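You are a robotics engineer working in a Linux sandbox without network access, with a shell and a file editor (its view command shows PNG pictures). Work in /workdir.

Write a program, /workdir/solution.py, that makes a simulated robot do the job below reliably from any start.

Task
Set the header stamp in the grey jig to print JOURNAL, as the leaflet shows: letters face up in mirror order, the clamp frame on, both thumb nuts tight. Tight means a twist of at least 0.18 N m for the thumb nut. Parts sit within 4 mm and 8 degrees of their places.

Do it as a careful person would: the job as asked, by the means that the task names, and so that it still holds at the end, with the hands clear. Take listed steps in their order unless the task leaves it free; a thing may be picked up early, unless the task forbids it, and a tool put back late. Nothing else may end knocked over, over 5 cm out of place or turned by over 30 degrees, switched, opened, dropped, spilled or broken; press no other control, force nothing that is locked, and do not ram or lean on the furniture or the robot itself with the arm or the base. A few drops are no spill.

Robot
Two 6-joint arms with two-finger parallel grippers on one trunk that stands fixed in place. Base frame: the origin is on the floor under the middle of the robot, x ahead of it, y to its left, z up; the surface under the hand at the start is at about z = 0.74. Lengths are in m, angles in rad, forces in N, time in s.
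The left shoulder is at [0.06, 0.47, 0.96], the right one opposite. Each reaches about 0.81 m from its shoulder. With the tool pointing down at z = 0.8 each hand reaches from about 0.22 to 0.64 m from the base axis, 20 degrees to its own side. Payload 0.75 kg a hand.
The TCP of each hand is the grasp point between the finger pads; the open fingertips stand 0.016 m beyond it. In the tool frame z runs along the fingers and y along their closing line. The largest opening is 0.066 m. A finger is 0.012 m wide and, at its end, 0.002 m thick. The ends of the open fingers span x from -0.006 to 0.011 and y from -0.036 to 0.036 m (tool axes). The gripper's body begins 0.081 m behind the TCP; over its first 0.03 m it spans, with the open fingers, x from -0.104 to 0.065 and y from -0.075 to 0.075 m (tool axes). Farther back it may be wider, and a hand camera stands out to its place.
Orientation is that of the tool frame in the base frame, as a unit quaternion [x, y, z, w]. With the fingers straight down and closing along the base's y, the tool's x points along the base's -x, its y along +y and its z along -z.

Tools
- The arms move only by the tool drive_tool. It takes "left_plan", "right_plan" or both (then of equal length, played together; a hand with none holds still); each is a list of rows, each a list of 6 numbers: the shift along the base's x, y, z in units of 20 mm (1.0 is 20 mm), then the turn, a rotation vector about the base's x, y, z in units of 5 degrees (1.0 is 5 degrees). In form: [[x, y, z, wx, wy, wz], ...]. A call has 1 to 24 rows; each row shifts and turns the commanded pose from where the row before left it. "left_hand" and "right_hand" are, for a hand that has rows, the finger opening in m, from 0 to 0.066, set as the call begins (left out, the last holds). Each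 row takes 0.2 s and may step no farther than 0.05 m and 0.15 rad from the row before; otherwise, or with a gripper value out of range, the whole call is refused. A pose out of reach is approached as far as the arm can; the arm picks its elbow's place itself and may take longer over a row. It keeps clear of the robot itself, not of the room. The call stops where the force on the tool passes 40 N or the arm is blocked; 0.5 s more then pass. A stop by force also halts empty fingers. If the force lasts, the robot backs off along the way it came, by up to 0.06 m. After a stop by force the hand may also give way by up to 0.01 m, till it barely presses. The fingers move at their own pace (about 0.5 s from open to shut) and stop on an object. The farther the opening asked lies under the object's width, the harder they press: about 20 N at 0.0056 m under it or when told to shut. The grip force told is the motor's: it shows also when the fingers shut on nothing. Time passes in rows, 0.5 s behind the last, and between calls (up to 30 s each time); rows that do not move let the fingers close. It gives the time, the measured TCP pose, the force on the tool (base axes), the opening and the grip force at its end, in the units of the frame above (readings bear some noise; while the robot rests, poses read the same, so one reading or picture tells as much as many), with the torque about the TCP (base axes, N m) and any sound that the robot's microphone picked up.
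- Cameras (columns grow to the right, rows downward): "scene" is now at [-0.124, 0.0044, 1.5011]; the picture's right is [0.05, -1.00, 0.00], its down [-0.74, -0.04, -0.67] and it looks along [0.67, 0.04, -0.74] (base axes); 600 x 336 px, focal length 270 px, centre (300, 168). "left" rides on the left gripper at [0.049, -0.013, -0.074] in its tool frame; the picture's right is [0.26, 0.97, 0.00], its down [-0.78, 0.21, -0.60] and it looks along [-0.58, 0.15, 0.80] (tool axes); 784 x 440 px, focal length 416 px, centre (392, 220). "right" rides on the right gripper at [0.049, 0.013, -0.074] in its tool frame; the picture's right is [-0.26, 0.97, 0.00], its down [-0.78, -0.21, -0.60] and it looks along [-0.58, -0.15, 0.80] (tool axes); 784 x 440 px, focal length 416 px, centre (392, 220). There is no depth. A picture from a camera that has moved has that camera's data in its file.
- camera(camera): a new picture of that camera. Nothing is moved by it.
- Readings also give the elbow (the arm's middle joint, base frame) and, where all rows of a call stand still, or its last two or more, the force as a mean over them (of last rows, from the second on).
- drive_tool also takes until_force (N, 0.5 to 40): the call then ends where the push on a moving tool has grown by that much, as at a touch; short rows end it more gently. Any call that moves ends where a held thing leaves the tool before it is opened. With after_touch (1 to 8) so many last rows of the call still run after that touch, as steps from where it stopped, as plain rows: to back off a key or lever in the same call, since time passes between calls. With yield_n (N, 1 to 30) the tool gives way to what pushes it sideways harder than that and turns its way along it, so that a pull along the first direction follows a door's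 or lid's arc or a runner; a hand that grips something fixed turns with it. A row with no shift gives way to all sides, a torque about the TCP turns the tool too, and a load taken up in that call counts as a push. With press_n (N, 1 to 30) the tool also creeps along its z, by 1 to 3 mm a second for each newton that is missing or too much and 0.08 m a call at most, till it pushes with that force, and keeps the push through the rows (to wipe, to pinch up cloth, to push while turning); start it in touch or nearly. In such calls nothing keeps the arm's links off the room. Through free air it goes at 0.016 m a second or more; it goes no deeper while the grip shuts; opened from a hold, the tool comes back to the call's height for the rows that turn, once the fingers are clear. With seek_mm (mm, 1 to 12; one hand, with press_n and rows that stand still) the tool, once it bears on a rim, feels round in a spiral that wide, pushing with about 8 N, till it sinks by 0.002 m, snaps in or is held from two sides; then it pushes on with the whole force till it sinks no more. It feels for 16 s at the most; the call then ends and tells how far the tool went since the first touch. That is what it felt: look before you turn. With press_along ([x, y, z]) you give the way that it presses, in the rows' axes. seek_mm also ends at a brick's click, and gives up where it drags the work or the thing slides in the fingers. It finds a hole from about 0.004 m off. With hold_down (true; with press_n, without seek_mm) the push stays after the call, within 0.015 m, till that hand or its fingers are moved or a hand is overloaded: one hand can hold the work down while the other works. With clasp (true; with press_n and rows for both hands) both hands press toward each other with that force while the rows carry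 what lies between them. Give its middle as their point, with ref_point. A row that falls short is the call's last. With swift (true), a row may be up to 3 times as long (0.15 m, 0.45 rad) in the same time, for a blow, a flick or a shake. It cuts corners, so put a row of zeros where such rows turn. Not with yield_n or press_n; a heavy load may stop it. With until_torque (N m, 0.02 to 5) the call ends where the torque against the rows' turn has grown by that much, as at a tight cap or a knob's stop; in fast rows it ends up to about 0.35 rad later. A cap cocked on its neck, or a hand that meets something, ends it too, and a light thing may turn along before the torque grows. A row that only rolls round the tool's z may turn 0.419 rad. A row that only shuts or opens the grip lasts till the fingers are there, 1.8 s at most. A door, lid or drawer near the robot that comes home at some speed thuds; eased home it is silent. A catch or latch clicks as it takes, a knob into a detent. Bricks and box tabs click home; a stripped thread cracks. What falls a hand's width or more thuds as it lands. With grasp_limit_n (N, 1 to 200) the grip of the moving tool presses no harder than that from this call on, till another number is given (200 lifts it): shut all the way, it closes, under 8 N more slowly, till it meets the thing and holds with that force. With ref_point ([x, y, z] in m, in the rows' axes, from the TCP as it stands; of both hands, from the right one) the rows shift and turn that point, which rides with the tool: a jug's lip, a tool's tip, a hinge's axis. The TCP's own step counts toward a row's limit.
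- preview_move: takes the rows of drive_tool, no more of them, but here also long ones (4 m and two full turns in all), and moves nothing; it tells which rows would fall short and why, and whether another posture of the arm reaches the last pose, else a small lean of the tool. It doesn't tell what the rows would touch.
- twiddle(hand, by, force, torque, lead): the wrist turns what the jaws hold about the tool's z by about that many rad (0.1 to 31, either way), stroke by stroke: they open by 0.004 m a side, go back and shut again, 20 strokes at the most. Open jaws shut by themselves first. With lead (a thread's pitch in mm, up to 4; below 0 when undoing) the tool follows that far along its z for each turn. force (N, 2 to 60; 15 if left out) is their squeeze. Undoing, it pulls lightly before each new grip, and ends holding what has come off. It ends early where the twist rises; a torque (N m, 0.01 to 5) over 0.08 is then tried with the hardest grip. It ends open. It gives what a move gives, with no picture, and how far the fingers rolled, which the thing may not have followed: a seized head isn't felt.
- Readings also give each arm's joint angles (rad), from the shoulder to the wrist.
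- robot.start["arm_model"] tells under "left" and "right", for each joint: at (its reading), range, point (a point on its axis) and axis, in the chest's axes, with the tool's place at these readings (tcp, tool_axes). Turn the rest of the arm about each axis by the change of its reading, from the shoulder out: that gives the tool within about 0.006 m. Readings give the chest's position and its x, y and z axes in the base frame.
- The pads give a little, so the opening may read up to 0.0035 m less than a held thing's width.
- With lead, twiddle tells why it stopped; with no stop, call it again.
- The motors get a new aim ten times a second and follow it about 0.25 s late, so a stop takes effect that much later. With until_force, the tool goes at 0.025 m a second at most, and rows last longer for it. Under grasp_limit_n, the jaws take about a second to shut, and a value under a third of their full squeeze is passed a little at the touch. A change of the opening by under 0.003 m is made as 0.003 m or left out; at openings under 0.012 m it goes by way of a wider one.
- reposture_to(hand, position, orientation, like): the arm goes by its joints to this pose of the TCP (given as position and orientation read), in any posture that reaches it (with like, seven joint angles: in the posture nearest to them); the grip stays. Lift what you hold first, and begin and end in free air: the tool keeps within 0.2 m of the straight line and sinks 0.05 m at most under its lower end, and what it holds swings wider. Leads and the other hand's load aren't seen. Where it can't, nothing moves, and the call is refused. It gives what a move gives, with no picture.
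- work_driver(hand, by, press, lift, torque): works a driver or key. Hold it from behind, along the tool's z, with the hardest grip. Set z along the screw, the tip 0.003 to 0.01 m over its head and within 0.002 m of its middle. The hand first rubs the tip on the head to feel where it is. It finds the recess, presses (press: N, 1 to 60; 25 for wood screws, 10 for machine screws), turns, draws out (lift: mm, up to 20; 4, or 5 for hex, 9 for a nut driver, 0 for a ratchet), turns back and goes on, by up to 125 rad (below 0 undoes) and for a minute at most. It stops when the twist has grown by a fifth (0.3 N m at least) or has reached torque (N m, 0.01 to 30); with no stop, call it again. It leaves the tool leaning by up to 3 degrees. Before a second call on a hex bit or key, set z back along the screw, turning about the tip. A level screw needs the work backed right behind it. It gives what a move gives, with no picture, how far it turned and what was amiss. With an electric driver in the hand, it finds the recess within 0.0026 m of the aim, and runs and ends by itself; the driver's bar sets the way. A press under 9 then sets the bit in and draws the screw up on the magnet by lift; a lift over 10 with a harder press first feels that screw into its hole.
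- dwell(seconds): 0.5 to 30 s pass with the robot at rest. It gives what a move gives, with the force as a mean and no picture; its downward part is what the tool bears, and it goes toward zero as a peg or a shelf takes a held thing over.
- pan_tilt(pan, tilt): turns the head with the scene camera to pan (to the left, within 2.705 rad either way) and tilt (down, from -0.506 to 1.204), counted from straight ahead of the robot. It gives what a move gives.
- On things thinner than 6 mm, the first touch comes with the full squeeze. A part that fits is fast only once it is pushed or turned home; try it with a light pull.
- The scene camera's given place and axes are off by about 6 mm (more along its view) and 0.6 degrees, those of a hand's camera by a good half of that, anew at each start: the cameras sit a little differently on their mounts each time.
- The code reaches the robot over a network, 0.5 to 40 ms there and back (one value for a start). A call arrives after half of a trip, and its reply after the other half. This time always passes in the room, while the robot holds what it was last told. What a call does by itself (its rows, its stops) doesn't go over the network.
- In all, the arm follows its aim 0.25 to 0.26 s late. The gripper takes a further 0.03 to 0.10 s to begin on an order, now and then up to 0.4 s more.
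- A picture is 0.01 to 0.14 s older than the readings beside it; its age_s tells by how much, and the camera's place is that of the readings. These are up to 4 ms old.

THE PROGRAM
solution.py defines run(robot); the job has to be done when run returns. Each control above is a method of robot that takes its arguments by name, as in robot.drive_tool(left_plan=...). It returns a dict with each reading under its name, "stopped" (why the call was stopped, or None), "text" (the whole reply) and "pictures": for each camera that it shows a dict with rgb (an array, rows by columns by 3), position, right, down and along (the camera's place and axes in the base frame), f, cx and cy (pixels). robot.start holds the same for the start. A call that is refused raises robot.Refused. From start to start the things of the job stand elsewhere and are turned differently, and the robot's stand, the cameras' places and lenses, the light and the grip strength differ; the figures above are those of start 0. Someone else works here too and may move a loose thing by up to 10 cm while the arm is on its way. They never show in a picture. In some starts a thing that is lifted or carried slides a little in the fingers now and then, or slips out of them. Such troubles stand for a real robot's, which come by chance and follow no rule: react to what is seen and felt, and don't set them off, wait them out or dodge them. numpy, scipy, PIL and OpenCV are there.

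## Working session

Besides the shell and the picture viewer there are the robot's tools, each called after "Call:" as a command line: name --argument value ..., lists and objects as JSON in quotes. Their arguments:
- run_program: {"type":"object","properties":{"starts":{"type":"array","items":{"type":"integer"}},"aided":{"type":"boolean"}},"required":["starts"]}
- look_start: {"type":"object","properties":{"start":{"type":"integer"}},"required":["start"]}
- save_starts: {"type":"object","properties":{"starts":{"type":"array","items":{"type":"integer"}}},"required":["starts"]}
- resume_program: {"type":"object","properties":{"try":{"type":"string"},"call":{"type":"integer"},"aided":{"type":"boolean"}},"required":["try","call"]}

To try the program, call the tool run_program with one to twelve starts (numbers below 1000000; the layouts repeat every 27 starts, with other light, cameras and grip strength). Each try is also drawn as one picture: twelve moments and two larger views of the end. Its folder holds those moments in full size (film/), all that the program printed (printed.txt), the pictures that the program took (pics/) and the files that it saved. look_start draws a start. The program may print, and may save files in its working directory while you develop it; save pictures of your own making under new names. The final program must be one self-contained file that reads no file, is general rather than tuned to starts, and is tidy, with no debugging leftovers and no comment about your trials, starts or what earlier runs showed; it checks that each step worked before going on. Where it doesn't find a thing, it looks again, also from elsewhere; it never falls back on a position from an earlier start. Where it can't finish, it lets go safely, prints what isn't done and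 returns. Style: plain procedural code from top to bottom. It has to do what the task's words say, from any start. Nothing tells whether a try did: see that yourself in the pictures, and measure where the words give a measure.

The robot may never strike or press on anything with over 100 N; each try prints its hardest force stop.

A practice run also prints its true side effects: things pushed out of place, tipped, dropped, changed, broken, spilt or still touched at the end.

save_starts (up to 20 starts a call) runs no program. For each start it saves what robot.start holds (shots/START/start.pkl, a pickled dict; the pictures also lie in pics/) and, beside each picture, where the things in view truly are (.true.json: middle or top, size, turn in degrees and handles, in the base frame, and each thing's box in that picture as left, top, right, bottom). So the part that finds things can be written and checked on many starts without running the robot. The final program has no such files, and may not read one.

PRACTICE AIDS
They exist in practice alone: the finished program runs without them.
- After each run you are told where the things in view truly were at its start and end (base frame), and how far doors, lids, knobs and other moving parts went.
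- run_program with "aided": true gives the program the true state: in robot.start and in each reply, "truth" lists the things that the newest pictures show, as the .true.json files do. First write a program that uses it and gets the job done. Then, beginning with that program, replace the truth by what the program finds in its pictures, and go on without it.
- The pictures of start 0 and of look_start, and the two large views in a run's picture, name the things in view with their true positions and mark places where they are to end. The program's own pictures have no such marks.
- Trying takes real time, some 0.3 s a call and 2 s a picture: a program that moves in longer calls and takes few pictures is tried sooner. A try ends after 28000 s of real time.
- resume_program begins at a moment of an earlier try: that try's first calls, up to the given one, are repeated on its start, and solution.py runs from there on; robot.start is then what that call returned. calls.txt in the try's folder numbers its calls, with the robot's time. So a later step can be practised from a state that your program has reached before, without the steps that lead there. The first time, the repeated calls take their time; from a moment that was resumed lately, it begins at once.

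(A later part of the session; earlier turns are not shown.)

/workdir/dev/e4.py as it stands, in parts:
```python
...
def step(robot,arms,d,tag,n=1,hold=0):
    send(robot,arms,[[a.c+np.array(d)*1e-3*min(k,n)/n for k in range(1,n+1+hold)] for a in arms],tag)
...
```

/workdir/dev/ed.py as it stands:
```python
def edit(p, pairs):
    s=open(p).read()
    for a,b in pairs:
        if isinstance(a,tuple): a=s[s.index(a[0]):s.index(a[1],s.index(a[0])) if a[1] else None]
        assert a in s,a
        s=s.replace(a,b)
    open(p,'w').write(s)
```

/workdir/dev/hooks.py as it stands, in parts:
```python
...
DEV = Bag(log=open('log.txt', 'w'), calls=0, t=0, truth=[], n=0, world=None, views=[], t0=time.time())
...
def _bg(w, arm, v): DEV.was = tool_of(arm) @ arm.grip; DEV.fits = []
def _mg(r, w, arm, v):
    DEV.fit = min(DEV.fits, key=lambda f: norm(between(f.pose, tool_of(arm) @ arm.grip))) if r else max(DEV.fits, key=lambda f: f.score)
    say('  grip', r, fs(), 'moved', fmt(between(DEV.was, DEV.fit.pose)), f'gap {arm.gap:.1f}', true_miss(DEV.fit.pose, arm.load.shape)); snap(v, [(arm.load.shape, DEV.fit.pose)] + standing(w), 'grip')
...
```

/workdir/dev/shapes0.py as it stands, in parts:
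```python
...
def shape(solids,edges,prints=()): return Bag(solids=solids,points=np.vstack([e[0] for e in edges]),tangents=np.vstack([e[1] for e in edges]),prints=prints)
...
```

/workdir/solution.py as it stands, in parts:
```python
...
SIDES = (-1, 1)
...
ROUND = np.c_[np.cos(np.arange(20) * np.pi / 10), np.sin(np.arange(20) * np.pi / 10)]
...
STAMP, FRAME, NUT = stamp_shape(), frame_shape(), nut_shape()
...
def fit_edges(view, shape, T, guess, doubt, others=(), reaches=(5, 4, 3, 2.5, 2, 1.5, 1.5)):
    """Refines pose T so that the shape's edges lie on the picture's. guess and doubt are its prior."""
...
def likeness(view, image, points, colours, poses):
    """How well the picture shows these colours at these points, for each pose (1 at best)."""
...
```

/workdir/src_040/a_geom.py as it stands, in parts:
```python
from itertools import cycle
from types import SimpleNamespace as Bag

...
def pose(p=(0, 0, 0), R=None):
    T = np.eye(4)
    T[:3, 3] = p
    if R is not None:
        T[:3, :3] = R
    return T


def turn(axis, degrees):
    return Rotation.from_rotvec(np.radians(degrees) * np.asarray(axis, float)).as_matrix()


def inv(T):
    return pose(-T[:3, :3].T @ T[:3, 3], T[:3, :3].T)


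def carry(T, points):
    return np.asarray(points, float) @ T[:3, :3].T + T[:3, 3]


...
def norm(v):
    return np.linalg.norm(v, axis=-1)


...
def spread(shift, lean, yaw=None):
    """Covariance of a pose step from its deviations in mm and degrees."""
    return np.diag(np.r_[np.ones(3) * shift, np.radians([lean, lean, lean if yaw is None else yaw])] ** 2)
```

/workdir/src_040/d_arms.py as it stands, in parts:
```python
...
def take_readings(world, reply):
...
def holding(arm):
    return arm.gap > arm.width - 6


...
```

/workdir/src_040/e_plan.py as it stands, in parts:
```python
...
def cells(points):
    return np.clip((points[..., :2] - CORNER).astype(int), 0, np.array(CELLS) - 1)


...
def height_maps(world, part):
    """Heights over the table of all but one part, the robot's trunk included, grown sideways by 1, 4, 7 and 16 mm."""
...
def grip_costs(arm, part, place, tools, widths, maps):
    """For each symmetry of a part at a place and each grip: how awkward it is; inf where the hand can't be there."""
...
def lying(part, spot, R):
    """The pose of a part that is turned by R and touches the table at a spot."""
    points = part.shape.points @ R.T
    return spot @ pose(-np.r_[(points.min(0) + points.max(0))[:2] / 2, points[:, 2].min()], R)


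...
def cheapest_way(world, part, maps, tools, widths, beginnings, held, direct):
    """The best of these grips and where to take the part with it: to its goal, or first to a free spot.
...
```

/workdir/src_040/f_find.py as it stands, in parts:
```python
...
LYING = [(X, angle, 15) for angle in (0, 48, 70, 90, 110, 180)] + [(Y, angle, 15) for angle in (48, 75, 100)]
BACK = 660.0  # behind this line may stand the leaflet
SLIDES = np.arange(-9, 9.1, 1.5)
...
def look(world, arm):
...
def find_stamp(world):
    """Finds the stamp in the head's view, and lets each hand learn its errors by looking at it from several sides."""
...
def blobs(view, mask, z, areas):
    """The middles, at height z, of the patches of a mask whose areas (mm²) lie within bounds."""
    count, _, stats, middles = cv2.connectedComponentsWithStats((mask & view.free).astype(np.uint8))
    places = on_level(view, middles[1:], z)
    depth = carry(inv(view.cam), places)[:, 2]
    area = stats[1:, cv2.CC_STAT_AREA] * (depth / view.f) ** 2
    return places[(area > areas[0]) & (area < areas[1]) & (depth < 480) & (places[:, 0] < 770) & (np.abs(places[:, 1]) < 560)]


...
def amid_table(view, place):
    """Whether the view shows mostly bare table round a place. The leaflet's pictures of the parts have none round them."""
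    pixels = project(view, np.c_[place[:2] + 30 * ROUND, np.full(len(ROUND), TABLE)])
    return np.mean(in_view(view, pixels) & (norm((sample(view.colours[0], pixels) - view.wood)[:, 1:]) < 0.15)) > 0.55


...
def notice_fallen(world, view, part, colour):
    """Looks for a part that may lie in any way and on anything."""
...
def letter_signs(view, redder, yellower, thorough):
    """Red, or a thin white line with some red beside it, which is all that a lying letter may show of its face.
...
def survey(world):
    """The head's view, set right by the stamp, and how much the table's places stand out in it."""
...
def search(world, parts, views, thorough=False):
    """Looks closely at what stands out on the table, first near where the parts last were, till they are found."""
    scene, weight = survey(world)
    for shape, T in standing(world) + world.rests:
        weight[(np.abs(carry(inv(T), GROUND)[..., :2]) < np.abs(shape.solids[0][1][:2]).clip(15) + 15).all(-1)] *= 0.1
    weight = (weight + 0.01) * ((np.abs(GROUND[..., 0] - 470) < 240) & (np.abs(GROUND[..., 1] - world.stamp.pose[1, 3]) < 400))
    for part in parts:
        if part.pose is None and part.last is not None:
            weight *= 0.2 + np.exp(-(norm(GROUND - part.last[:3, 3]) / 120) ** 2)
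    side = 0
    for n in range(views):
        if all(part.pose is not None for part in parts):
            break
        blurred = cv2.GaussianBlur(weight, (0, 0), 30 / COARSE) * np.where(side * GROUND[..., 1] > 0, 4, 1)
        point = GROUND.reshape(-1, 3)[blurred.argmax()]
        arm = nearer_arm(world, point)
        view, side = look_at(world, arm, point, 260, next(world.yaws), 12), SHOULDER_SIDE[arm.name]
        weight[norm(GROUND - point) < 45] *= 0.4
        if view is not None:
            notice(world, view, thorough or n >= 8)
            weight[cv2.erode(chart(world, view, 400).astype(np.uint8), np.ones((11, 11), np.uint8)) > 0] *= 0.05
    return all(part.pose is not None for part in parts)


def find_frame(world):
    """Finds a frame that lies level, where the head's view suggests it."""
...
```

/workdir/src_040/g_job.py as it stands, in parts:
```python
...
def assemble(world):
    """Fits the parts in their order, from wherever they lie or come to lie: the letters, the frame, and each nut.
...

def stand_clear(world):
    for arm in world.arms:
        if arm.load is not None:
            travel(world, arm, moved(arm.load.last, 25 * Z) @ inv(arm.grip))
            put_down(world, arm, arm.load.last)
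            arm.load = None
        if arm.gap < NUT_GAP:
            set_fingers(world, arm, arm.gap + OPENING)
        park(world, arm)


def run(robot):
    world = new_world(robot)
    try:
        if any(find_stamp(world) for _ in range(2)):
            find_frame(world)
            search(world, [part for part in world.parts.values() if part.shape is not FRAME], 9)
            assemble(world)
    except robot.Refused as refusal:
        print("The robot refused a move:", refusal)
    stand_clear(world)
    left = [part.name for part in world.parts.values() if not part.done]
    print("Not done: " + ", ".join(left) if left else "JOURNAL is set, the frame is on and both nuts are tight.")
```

```bash
cd /workdir && awk 'length>132{print FILENAME":"FNR": "length": "$0}' src/*.py; grep -n "measure_grip" src/*.py dev/hooks.py; cat dev/hooks.py
```

```text
src/d_arms.py:47: 135:     take_readings(world, world.robot.reposture_to(hand=arm.name, position=(T[:3, 3] / 1000).tolist(), like=np.insert(q, 2, 0).tolist(),
src/e_plan.py:53: 143:     grips += [(grip_at((np.sign(tilt), side * 81.9, 1.5 + over_tips(tilt)), 0, tilt), 48.2, 4) for tilt in range(-36, 37, 3) for side in SIDES]
src/e_plan.py:79: 137:             outline = (low + high)[:2] / 2 + radius * ROUND if radius else [(x, y) for x in (low[0], high[0]) for y in (low[1], high[1])]
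src/e_plan.py:80: 135:             corners = carry(T, [(*xy, z) for xy in outline for z in (low[2], high[2] + 2 * (shape is not NUT and bool(shape.prints)))])
src/e_plan.py:167: 148:             onward = min((grip_costs(arm, part, lying(part, spot, turns[0]), part.tools[ok], part.widths[ok], maps) + costs[ok]).min(initial=np.inf)
src/e_plan.py:213: 139:         plan = cheapest_way(world, part, maps, part.tools[ok], part.widths[ok], {name: c[:, ok] for name, c in picks.items()}, False, True)
src/e_plan.py:221: 135:     return cheapest_way(world, arm.load, height_maps(world, arm.load), inv(arm.grip)[None], np.array([arm.width]), holds, True, direct)
src/f_find.py:31: 133:     worth = np.concatenate([likeness(view, view.colours[0], points, colours, poses[k:k + 2000]) for k in range(0, len(poses), 2000)])
src/f_find.py:126: 141:     for n, (y, distance, yaw, lean) in enumerate(((0, 310, 45, 0), (20, 280, 0, 0), (20, 220, 90, 0), (70, 170, -90, 20), (30, 170, 90, -10),
src/f_find.py:218: 136:         if fit.count >= 70 and fit.score > (0.5 if missing[0].last is None else 0.6) and fit.alike > (0.4 if fit.score > 0.72 else 0.6):
src/f_find.py:261: 148:             if norm(below - eye) < 370 and (level < heights[tuple(cells(below))] + 6 if below[0] < BACK else level < 6 and amid_table(view, below)):
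src/f_find.py:315: 135:     white = cv2.morphologyEx(cv2.GaussianBlur(np.log(view.rgb[..., 2] + 14), (0, 0), 0.7), cv2.MORPH_TOPHAT, np.ones((7, 7), np.uint8))
src/f_find.py:337: 134:             notice_fallen(world, view, part, yellower > 0.28 if part.shape is NUT else letter_signs(view, redder, yellower, thorough))
src/f_find.py:440: 133:         starts = [guess @ pose((0, slide, 4), turn(Y, angle)) @ pose(-4 * Z) for angle in range(-90, 90, 10) for slide in (-4, 0, 4)]
src/f_find.py:441: 136:         fit = max((fit_edges(view, FRAME, T, T, spread(4, 5), others, (6, 5, 5, 4, 3, 2.5, 2, 1.5, 1.5)) for T in starts), key=evidence)
src/g_job.py:189: 138:         if attempt < 6 and (norm(change[:3]) + 40 * norm(change[3:]) > 6 or not seen and (plan.final if long or missed else attempt < 1)):
src/g_job.py:69:def measure_grip(world, arm, view):
src/g_job.py:175:        seen = holding(arm) and measure_grip(world, arm, look(world, arm))
src/g_job.py:187:        seen = measure_grip(world, arm, look(world, arm))
dev/hooks.py:60:wrap('measure_grip', _mg, _bg)


# ======== dev hooks
import pickle, time, traceback, base64
DEV = Bag(log=open('log.txt', 'w'), calls=0, t=0, truth=[], n=0, world=None, views=[], t0=time.time())
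np.set_printoptions(precision=2, suppress=True, linewidth=200)
def say(*a): print(f'[{DEV.calls} {DEV.t:.0f}s]', *a, file=DEV.log, flush=True)
def fmt(s): return ' '.join(f'{v:.1f}' for v in np.r_[s[:3], np.degrees(s[3:])])
def pp(T): return 'None' if T is None else fmt(between(np.eye(4), T))
class Proxy:
    def __init__(s, r): s.r = r; s.start = r.start; s.Refused = r.Refused
    def __getattr__(s, k):
        def f(**kw):
            r = getattr(s.r, k)(**kw); DEV.calls += 1; DEV.t = r.get('t', DEV.t); DEV.last = r
            if r.get('truth'): DEV.truth = r['truth']
            extra = [l for l in r['text'].split('\n') if not l.startswith(('t:', 'left_', 'right_', 'chest', 'head', 'left joints', 'right joints', 'stops so far')) and l.strip()]
            if k != 'camera' and (extra or r['stopped']): say('   !', k, r['stopped'], ' | '.join(extra)[:420])
            return r
        return f
def true_miss(T, shape):
    name, z = ('thumb nut', 6.5) if shape is NUT else ('clamp frame', 4) if shape is FRAME else ('header stamp block', 0) if shape is STAMP else ('letter block', 16.5)
    c = carry(T, z * Z); L = [t for t in DEV.truth if t['name'] == name]
    if not L: return ''
    t = min(L, key=lambda t: norm(np.array(t['centre']) * 1000 - c))
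    return f"| truth-est {np.round(np.array(t['centre']) * 1000 - c, 1)} yaw {(t['yaw'] + 90 - yaw_of(T) + 90) % 180 - 90:.1f} tilt {t.get('tilt')}"
def snap(view, items, tag, sc=1):
    im = cv2.resize(np.ascontiguousarray(view.rgb[:, :, ::-1]).astype(np.uint8), None, fx=sc, fy=sc, interpolation=cv2.INTER_CUBIC)
    for k, (sh, T) in enumerate(items):
        P, _ = seen_edges(view, sh, T, [i for j, i in enumerate(items) if j != k])
        for u in (project(view, carry(T, P)) + .5) * sc - .5: cv2.circle(im, tuple(int(x) for x in np.round(u * 16)), 9, [(0, 255, 0), (255, 255, 0), (0, 255, 255)][k % 3], -1, cv2.LINE_AA, 4)
    cv2.putText(im, f'{DEV.calls} {tag}', (3, 14), 0, .5, (0, 255, 255), 1); cv2.imwrite(f'd{DEV.calls:03d}_{tag}.jpg', im)
def wrap(name, after=None, before=None):
    if name not in globals(): return
    f = globals()[name]
    def g(*a, **k):
        if before: before(*a, **k)
        r = f(*a, **k)
        if after: after(r, *a, **k)
        return r
    globals()[name] = g
DEV.fits = []
def _loc(r, *a, **k): DEV.fit = r; DEV.fits = DEV.fits[-60:] + [r]
wrap('locate', _loc); wrap('fit_edges', _loc)
def fs(): return f'score {DEV.fit.score:.2f} alike {getattr(DEV.fit, "alike", 0):.2f} n {DEV.fit.count}'
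def _bs(w, arm, v): DEV.fit = None; DEV.sp = w.stamp.pose
def _ss(r, w, arm, v):
    if DEV.fit: say('  stamp', arm.name, r, fs(), 'seen-model', fmt(between(DEV.sp, DEV.fit.pose)), 'rest', fmt(between(w.stamp.pose, true_camera(arm, arm.q) @ w.sights[-1].pose)) if r else '')
wrap('sight_stamp', _ss, _bs)
def _lk(v, w, arm): DEV.views.append(Bag(call=DEV.calls, rgb=v.rgb.astype(np.uint8), cam=v.cam, f=v.f, centre=v.centre, tool=tool_of(arm), gap=arm.gap, arm=arm.name, truth=DEV.truth))
wrap('look', _lk)
def _br(w, v, p, *a, **k): DEV.was = p.pose
def _rf(r, w, v, p, *a, **k):
    if r: DEV.fit = next(f for f in DEV.fits if f.pose is p.pose)
    say('  refind', p.name, r, fs(), 'moved', fmt(between(DEV.was, DEV.fit.pose)), true_miss(DEV.fit.pose, p.shape)); snap(v, [(p.shape, DEV.fit.pose)] + standing(w, p), 'refind')
wrap('refind', _rf, _br)
def _bg(w, arm, v): DEV.was = tool_of(arm) @ arm.grip; DEV.fits = []
def _mg(r, w, arm, v):
    DEV.fit = min(DEV.fits, key=lambda f: norm(between(f.pose, tool_of(arm) @ arm.grip))) if r else max(DEV.fits, key=lambda f: f.score)
    say('  grip', r, fs(), 'moved', fmt(between(DEV.was, DEV.fit.pose)), f'gap {arm.gap:.1f}', true_miss(DEV.fit.pose, arm.load.shape)); snap(v, [(arm.load.shape, DEV.fit.pose)] + standing(w), 'grip')
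wrap('measure_grip', _mg, _bg)
def _bn(w, v, *a): DEV.known = {n: p.pose for n, p in w.parts.items()}
def _nt(r, w, v, *a):
    for n, p in w.parts.items():
        if p.pose is not DEV.known[n]: say('  noticed', n, 'FALLEN' * bool(p.fallen), pp(p.pose), f'lean {lean_of(p.pose):.0f}', true_miss(p.pose, p.shape)); p.last is not None and snap(v, [(p.shape, p.pose)], 'notice')
wrap('notice', _nt, _bn)
def _pl(r, w, x, *a): say(' plan', x.name, 'NONE' if not np.isfinite(r.cost) else f'{r.arm.name} cost {r.cost:.1f} final {r.final} w {r.width} tool in part {np.round(inv(r.grip)[:3, 3], 1)} z {np.round(inv(r.grip)[:3, 2], 2)} x {np.round(inv(r.grip)[:3, 0], 1)} to {pp(r.place)} lean {lean_of(r.place):.0f}')
wrap('plan_pick', _pl); wrap('plan_place', _pl)
wrap('learn_miss', lambda r, arm, T, g: g < .89 and say('      miss', fmt(between(T, tool_of(arm))), f'elbow {arm.q[2] - BENT:.2f}'))
wrap('line_up', lambda r, w, arm, grip, goal, *a, **k: say('   line_up', r, fmt(between(goal, tool_of(arm) @ grip)), f'z {goal[2, 3] - TABLE:.1f}'))
wrap('sink', lambda r, w, arm, grip, goal: say('   sink', fmt(between(goal, tool_of(arm) @ grip)), 'in stamp', pp(inv(w.stamp.pose) @ tool_of(arm) @ grip)))
wrap('travel', lambda r, w, arm, T, *a, **k: say('    travel', arm.name, r, np.round(T[:3, 3]), 'miss', fmt(between(T, tool_of(arm))), f'gap {arm.gap:.1f}'))
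wrap('set_fingers', lambda r, w, arm, g: say('   fingers', g, f'-> {arm.gap:.1f} force', DEV.last[arm.name + '_grasp_force']))
wrap('seated', lambda r, w, p: say(' SEATED', p.name, r, fmt(between(goal_of(w, p), p.pose)), 'in stamp', pp(inv(w.stamp.pose) @ p.pose)))
wrap('roll', lambda r, w, arm, a, **k: a > 0 and say(f'   roll {a:.2f}', r, f'q5 {arm.q[5]:.2f} twist {arm.twist:.2f} gap {arm.gap:.1f} pads', np.round(carry(inv(w.stamp.pose) @ tool_of(arm), PAD * Z), 1)))
wrap('swing', lambda r, w, arm, T, sh: say('   swing', len(sh), np.round(sh[-1 if len(sh) < 5 else 0], 1), 'in stamp', pp(inv(w.stamp.pose) @ tool_of(arm) @ arm.grip)))
wrap('row_stands', lambda r, w: say('ROW', r)); wrap('read_label', lambda r, w, p: say(' LABEL', p.name, p.unread, pp(p.pose)))
wrap('twist_tight', lambda r, *a: say(f' TWIST {r:.2f}'))
wrap('tighten', lambda r, w, p: say('TIGHT', p.name, r, p.pose is not None and (pp(inv(w.stamp.pose) @ p.pose), true_miss(p.pose, NUT)), [t['yaw'] for t in DEV.truth if t['name'] == 'thumb nut']), lambda w, p: _fp(w, p))
wrap('bend_elbow', lambda r, w, a: say('   BEND', a.name, a.q))
wrap('scan', lambda r, v, sh, *a: say(' scan', [pp(T) for T in r]))
wrap('frame_by_signs', lambda r, w, vs: say('  by signs', pp(r), true_miss(r, FRAME)))
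wrap('find_fallen_frame', lambda r, w: say(' FALLEN FRAME', r, r and (pp(w.parts['frame'].pose), lean_of(w.parts['frame'].pose), true_miss(w.parts['frame'].pose, FRAME))))
wrap('find_stamp', lambda r, w: say('STAMP', r, pp(w.stamp.pose), [a.errors * np.r_[[1e3] * 6, [1] * 6, [1e3] * 3] for a in w.arms]))
def _state(w):
    return dict(stamp=w.stamp, sights=w.sights, arms=w.arms, doubt=w.doubt, bare=np.packbits(w.bare), rests=[T for _, T in w.rests],
                parts={n: {k: v for k, v in vars(p).items() if k not in ('shape', 'tools', 'widths', 'efforts', 'turns', 'fuss')} for n, p in w.parts.items()})
def _fp(w, p):
    say('PART', p.name, f'real {time.time() - DEV.t0:.0f}s cpu {time.process_time():.0f}s'); DEV.world = w
    if all(a.load is None for a in w.arms): pickle.dump(_state(w), open(f'state_{DEV.calls}.pkl', 'wb'))
wrap('bring_nearer', None, _fp)
def restore(robot, blob):
    s = pickle.loads(base64.b64decode(blob)); w = Bag(robot=robot, parts=new_parts(), stamp=s['stamp'], sights=s['sights'], arms=s['arms'], doubt=s['doubt'], rests=[(REST, T) for T in s['rests']], mirages=[], yaws=cycle((20, 60, -20, 90, 40)), frame_aims=cycle(FRAME_AIMS))
    w.bare = np.unpackbits(s['bare'])[:GROUND[..., 0].size].reshape(GROUND.shape[:2]) > 0
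    take_readings(w, robot.start)
    for a in w.arms: a.miss = getattr(a, 'miss', np.zeros(6))
    for n, d in s['parts'].items():
        vars(w.parts[n]).update(d)
        if n in WORD and w.parts[n].fallen: w.parts[n].shape = BLANKS[n]
    return w
_run = run
def run(robot):
    try:
        if 'STATE' in globals():
            DEV.calls = CALL; w = restore(Proxy(robot), STATE)
            experiment(w)
        else: _run(Proxy(robot))
    except Exception:
        say(traceback.format_exc()); print(traceback.format_exc()[-600:])
    say('END', f'real {time.time() - DEV.t0:.0f}s cpu {time.process_time():.0f}s')
    pickle.dump(DEV.views, open('views.pkl', 'wb'))
```

```bash
cd /workdir && cat dev/ed.py && python3 - <<'E'
import sys; sys.path.insert(0,'dev')
from ed import edit
edit('src/a_geom.py',[("from itertools import cycle\n",'''"""Sets the header stamp to print JOURNAL: the letters, then the clamp frame, then both thumb nuts.

Each part is found by fitting its shape to the hand cameras' pictures, and is measured again in the fingers and in its seat.
Every picture that shows the stamp also tells where the soft arms truly stand. Lengths are in mm.
"""

from itertools import cycle
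''')])
edit('src/d_arms.py',[('''    take_readings(world, world.robot.reposture_to(hand=arm.name, position=(T[:3, 3] / 1000).tolist(), like=np.insert(q, 2, 0).tolist(),
                                                  orientation=Rotation.from_matrix(T[:3, :3]).as_quat().tolist()))
''','''    reply = world.robot.reposture_to(hand=arm.name, position=(T[:3, 3] / 1000).tolist(), like=np.insert(q, 2, 0).tolist(),
                                     orientation=Rotation.from_matrix(T[:3, :3]).as_quat().tolist())
    take_readings(world, reply)
''')])
edit('src/e_plan.py',[
('''0, tilt), 48.2, 4) for tilt in range(-36, 37, 3) for side in SIDES]''','''0, tilt), 48.2, 4)
              for tilt in range(-36, 37, 3) for side in SIDES]'''),
('''            outline = (low + high)[:2] / 2 + radius * ROUND if radius else [(x, y) for x in (low[0], high[0]) for y in (low[1], high[1])]
            corners = carry(T, [(*xy, z) for xy in outline for z in (low[2], high[2] + 2 * (shape is not NUT and bool(shape.prints)))])
''','''            square = [(x, y) for x in (low[0], high[0]) for y in (low[1], high[1])]
            outline = (low + high)[:2] / 2 + radius * ROUND if radius else square
            top = high[2] + 2 * (shape is not NUT and bool(shape.prints))
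            corners = carry(T, [(*xy, z) for xy in outline for z in (low[2], top)])
'''),
('''            onward = min((grip_costs(arm, part, lying(part, spot, turns[0]), part.tools[ok], part.widths[ok], maps) + costs[ok]).min(initial=np.inf)
''','''            place = lying(part, spot, turns[0])
            onward = min((grip_costs(arm, part, place, part.tools[ok], part.widths[ok], maps) + costs[ok]).min(initial=np.inf)
'''),
('''        plan = cheapest_way(world, part, maps, part.tools[ok], part.widths[ok], {name: c[:, ok] for name, c in picks.items()}, False, True)
''','''        picks = {name: costs[:, ok] for name, costs in picks.items()}
        plan = cheapest_way(world, part, maps, part.tools[ok], part.widths[ok], picks, False, True)
'''),
('''    return cheapest_way(world, arm.load, height_maps(world, arm.load), inv(arm.grip)[None], np.array([arm.width]), holds, True, direct)''',
'''    maps = height_maps(world, arm.load)
    return cheapest_way(world, arm.load, maps, inv(arm.grip)[None], np.array([arm.width]), holds, True, direct)'''),
])
edit('src/f_find.py',[
('''    worth = np.concatenate([likeness(view, view.colours[0], points, colours, poses[k:k + 2000]) for k in range(0, len(poses), 2000)])
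''','''    worth = np.concatenate([likeness(view, view.colours[0], points, colours, poses[k:k + 2000])
                            for k in range(0, len(poses), 2000)])
'''),
('''    for n, (y, distance, yaw, lean) in enumerate(((0, 310, 45, 0), (20, 280, 0, 0), (20, 220, 90, 0), (70, 170, -90, 20), (30, 170, 90, -10),
                                                  (60, 180, 0, -10), (0, 250, 70, 10), (40, 220, -40, 10), (40, 200, 120, 0))):
''','''    for n, (y, distance, yaw, lean) in enumerate(STAMP_VIEWS):
'''),
('''BACK = 660.0''','''STAMP_VIEWS = [(0, 310, 45, 0), (20, 280, 0, 0), (20, 220, 90, 0), (70, 170, -90, 20), (30, 170, 90, -10),
               (60, 180, 0, -10), (0, 250, 70, 10), (40, 220, -40, 10), (40, 200, 120, 0)]
BACK = 660.0'''),
('''        if fit.count >= 70 and fit.score > (0.5 if missing[0].last is None else 0.6) and fit.alike > (0.4 if fit.score > 0.72 else 0.6):
''','''        least = 0.5 if missing[0].last is None else 0.6
        if fit.count >= 70 and fit.score > least and fit.alike > (0.4 if fit.score > 0.72 else 0.6):
'''),
('''            if norm(below - eye) < 370 and (level < heights[tuple(cells(below))] + 6 if below[0] < BACK else level < 6 and amid_table(view, below)):
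''','''            borne = level < heights[tuple(cells(below))] + 6 if below[0] < BACK else level < 6 and amid_table(view, below)
            if borne and norm(below - eye) < 370:
'''),
('''    white = cv2.morphologyEx(cv2.GaussianBlur(np.log(view.rgb[..., 2] + 14), (0, 0), 0.7), cv2.MORPH_TOPHAT, np.ones((7, 7), np.uint8))
''','''    blue = cv2.GaussianBlur(np.log(view.rgb[..., 2] + 14), (0, 0), 0.7)
    white = cv2.morphologyEx(blue, cv2.MORPH_TOPHAT, np.ones((7, 7), np.uint8))
'''),
('''            notice_fallen(world, view, part, yellower > 0.28 if part.shape is NUT else letter_signs(view, redder, yellower, thorough))
''','''            signs = yellower > 0.28 if part.shape is NUT else letter_signs(view, redder, yellower, thorough)
            notice_fallen(world, view, part, signs)
'''),
('''        starts = [guess @ pose((0, slide, 4), turn(Y, angle)) @ pose(-4 * Z) for angle in range(-90, 90, 10) for slide in (-4, 0, 4)]
        fit = max((fit_edges(view, FRAME, T, T, spread(4, 5), others, (6, 5, 5, 4, 3, 2.5, 2, 1.5, 1.5)) for T in starts), key=evidence)
''','''        starts = [guess @ pose((0, slide, 4), turn(Y, angle)) @ pose(-4 * Z)
                  for angle in range(-90, 90, 10) for slide in (-4, 0, 4)]
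        fits = [fit_edges(view, FRAME, T, T, spread(4, 5), others, (6, 5, 5, 4, 3, 2.5, 2, 1.5, 1.5)) for T in starts]
        fit = max(fits, key=evidence)
'''),
('''    count, _, stats, middles = cv2.connected''','''    _, _, stats, middles = cv2.connected'''),
('''    scene, weight = survey(world)
''','''    _, weight = survey(world)
'''),
])
edit('src/g_job.py',[
('def measure_grip(world, arm, view):','def measure_grip(arm, view):'),
('seen = holding(arm) and measure_grip(world, arm, look(world, arm))','seen = holding(arm) and measure_grip(arm, look(world, arm))'),
('seen = measure_grip(world, arm, look(world, arm))','seen = measure_grip(arm, look(world, arm))'),
('''        if attempt < 6 and (norm(change[:3]) + 40 * norm(change[3:]) > 6 or not seen and (plan.final if long or missed else attempt < 1)):
''','''        slid = norm(change[:3]) + 40 * norm(change[3:]) > 6
        unsure = not seen and (plan.final if long or missed else attempt < 1)
        if attempt < 6 and (slid or unsure):
'''),
('''def stand_clear(world):
''','''def set_stamp(world):
    if any(find_stamp(world) for _ in range(2)):
        find_frame(world)
        search(world, [part for part in world.parts.values() if part.shape is not FRAME], 9)
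        assemble(world)


def stand_clear(world):
'''),
('''    try:
        if any(find_stamp(world) for _ in range(2)):
            find_frame(world)
            search(world, [part for part in world.parts.values() if part.shape is not FRAME], 9)
            assemble(world)
    except robot.Refused as refusal:
        print("The robot refused a move:", refusal)
    stand_clear(world)
''','''    for step in (set_stamp, stand_clear):
        try:
            step(world)
        except robot.Refused as refusal:
            print("The robot refused a move:", refusal)
'''),
])
edit('dev/hooks.py',[('def _bg(w, arm, v): DEV.was','def _bg(arm, v): DEV.was'),('def _mg(r, w, arm, v):\n','def _mg(r, arm, v):\n    w = DEV.world\n')])
E
python3 build.py && awk 'length>130' solution.py | wc -l; diff <(cat src_040/*.py) solution.py | head -150
```

```text
def edit(p, pairs):
    s=open(p).read()
    for a,b in pairs:
        if isinstance(a,tuple): a=s[s.index(a[0]):s.index(a[1],s.index(a[0])) if a[1] else None]
        assert a in s,a
        s=s.replace(a,b)
    open(p,'w').write(s)
1829 lines
6
0a1,6
> """Sets the header stamp to print JOURNAL: the letters, then the clamp frame, then both thumb nuts.
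> 
> Each part is found by fitting its shape to the hand cameras' pictures, and is measured again in the fingers and in its seat.
> Every picture that shows the stamp also tells where the soft arms truly stand. Lengths are in mm.
> """
> 
563,564c569,571
<     take_readings(world, world.robot.reposture_to(hand=arm.name, position=(T[:3, 3] / 1000).tolist(), like=np.insert(q, 2, 0).tolist(),
<                                                   orientation=Rotation.from_matrix(T[:3, :3]).as_quat().tolist()))
---
>     reply = world.robot.reposture_to(hand=arm.name, position=(T[:3, 3] / 1000).tolist(), like=np.insert(q, 2, 0).tolist(),
>                                      orientation=Rotation.from_matrix(T[:3, :3]).as_quat().tolist())
>     take_readings(world, reply)
790c797,798
<     grips += [(grip_at((np.sign(tilt), side * 81.9, 1.5 + over_tips(tilt)), 0, tilt), 48.2, 4) for tilt in range(-36, 37, 3) for side in SIDES]
---
>     grips += [(grip_at((np.sign(tilt), side * 81.9, 1.5 + over_tips(tilt)), 0, tilt), 48.2, 4)
>               for tilt in range(-36, 37, 3) for side in SIDES]
816,817c824,827
<             outline = (low + high)[:2] / 2 + radius * ROUND if radius else [(x, y) for x in (low[0], high[0]) for y in (low[1], high[1])]
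<             corners = carry(T, [(*xy, z) for xy in outline for z in (low[2], high[2] + 2 * (shape is not NUT and bool(shape.prints)))])
---
>             square = [(x, y) for x in (low[0], high[0]) for y in (low[1], high[1])]
>             outline = (low + high)[:2] / 2 + radius * ROUND if radius else square
>             top = high[2] + 2 * (shape is not NUT and bool(shape.prints))
>             corners = carry(T, [(*xy, z) for xy in outline for z in (low[2], top)])
904c914,915
<             onward = min((grip_costs(arm, part, lying(part, spot, turns[0]), part.tools[ok], part.widths[ok], maps) + costs[ok]).min(initial=np.inf)
---
>             place = lying(part, spot, turns[0])
>             onward = min((grip_costs(arm, part, place, part.tools[ok], part.widths[ok], maps) + costs[ok]).min(initial=np.inf)
950c961,962
<         plan = cheapest_way(world, part, maps, part.tools[ok], part.widths[ok], {name: c[:, ok] for name, c in picks.items()}, False, True)
---
>         picks = {name: costs[:, ok] for name, costs in picks.items()}
>         plan = cheapest_way(world, part, maps, part.tools[ok], part.widths[ok], picks, False, True)
958c970,971
<     return cheapest_way(world, arm.load, height_maps(world, arm.load), inv(arm.grip)[None], np.array([arm.width]), holds, True, direct)
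---
>     maps = height_maps(world, arm.load)
>     return cheapest_way(world, arm.load, maps, inv(arm.grip)[None], np.array([arm.width]), holds, True, direct)
965a979,980
> STAMP_VIEWS = [(0, 310, 45, 0), (20, 280, 0, 0), (20, 220, 90, 0), (70, 170, -90, 20), (30, 170, 90, -10),
>                (60, 180, 0, -10), (0, 250, 70, 10), (40, 220, -40, 10), (40, 200, 120, 0)]
989c1004,1005
<     worth = np.concatenate([likeness(view, view.colours[0], points, colours, poses[k:k + 2000]) for k in range(0, len(poses), 2000)])
---
>     worth = np.concatenate([likeness(view, view.colours[0], points, colours, poses[k:k + 2000])
>                             for k in range(0, len(poses), 2000)])
1084,1085c1100
<     for n, (y, distance, yaw, lean) in enumerate(((0, 310, 45, 0), (20, 280, 0, 0), (20, 220, 90, 0), (70, 170, -90, 20), (30, 170, 90, -10),
<                                                   (60, 180, 0, -10), (0, 250, 70, 10), (40, 220, -40, 10), (40, 200, 120, 0))):
---
>     for n, (y, distance, yaw, lean) in enumerate(STAMP_VIEWS):
1115c1130
<     count, _, stats, middles = cv2.connectedComponentsWithStats((mask & view.free).astype(np.uint8))
---
>     _, _, stats, middles = cv2.connectedComponentsWithStats((mask & view.free).astype(np.uint8))
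1176c1191,1192
<         if fit.count >= 70 and fit.score > (0.5 if missing[0].last is None else 0.6) and fit.alike > (0.4 if fit.score > 0.72 else 0.6):
---
>         least = 0.5 if missing[0].last is None else 0.6
>         if fit.count >= 70 and fit.score > least and fit.alike > (0.4 if fit.score > 0.72 else 0.6):
1219c1235,1236
<             if norm(below - eye) < 370 and (level < heights[tuple(cells(below))] + 6 if below[0] < BACK else level < 6 and amid_table(view, below)):
---
>             borne = level < heights[tuple(cells(below))] + 6 if below[0] < BACK else level < 6 and amid_table(view, below)
>             if borne and norm(below - eye) < 370:
1273c1290,1291
<     white = cv2.morphologyEx(cv2.GaussianBlur(np.log(view.rgb[..., 2] + 14), (0, 0), 0.7), cv2.MORPH_TOPHAT, np.ones((7, 7), np.uint8))
---
>     blue = cv2.GaussianBlur(np.log(view.rgb[..., 2] + 14), (0, 0), 0.7)
>     white = cv2.morphologyEx(blue, cv2.MORPH_TOPHAT, np.ones((7, 7), np.uint8))
1295c1313,1314
<             notice_fallen(world, view, part, yellower > 0.28 if part.shape is NUT else letter_signs(view, redder, yellower, thorough))
---
>             signs = yellower > 0.28 if part.shape is NUT else letter_signs(view, redder, yellower, thorough)
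>             notice_fallen(world, view, part, signs)
1320c1339
<     scene, weight = survey(world)
---
>     _, weight = survey(world)
1398,1399c1417,1420
<         starts = [guess @ pose((0, slide, 4), turn(Y, angle)) @ pose(-4 * Z) for angle in range(-90, 90, 10) for slide in (-4, 0, 4)]
<         fit = max((fit_edges(view, FRAME, T, T, spread(4, 5), others, (6, 5, 5, 4, 3, 2.5, 2, 1.5, 1.5)) for T in starts), key=evidence)
---
>         starts = [guess @ pose((0, slide, 4), turn(Y, angle)) @ pose(-4 * Z)
>                   for angle in range(-90, 90, 10) for slide in (-4, 0, 4)]
>         fits = [fit_edges(view, FRAME, T, T, spread(4, 5), others, (6, 5, 5, 4, 3, 2.5, 2, 1.5, 1.5)) for T in starts]
>         fit = max(fits, key=evidence)
1490c1511
< def measure_grip(world, arm, view):
---
> def measure_grip(arm, view):
1596c1617
<         seen = holding(arm) and measure_grip(world, arm, look(world, arm))
---
>         seen = holding(arm) and measure_grip(arm, look(world, arm))
1608c1629
<         seen = measure_grip(world, arm, look(world, arm))
---
>         seen = measure_grip(arm, look(world, arm))
1610c1631,1633
<         if attempt < 6 and (norm(change[:3]) + 40 * norm(change[3:]) > 6 or not seen and (plan.final if long or missed else attempt < 1)):
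---
>         slid = norm(change[:3]) + 40 * norm(change[3:]) > 6
>         unsure = not seen and (plan.final if long or missed else attempt < 1)
>         if attempt < 6 and (slid or unsure):
1778a1802,1808
> def set_stamp(world):
>     if any(find_stamp(world) for _ in range(2)):
>         find_frame(world)
>         search(world, [part for part in world.parts.values() if part.shape is not FRAME], 9)
>         assemble(world)
> 
> 
1792,1799c1822,1826
<     try:
<         if any(find_stamp(world) for _ in range(2)):
<             find_frame(world)
<             search(world, [part for part in world.parts.values() if part.shape is not FRAME], 9)
<             assemble(world)
<     except robot.Refused as refusal:
<         print("The robot refused a move:", refusal)
<     stand_clear(world)
---
>     for step in (set_stamp, stand_clear):
>         try:
>             step(world)
>         except robot.Refused as refusal:
>             print("The robot refused a move:", refusal)
```

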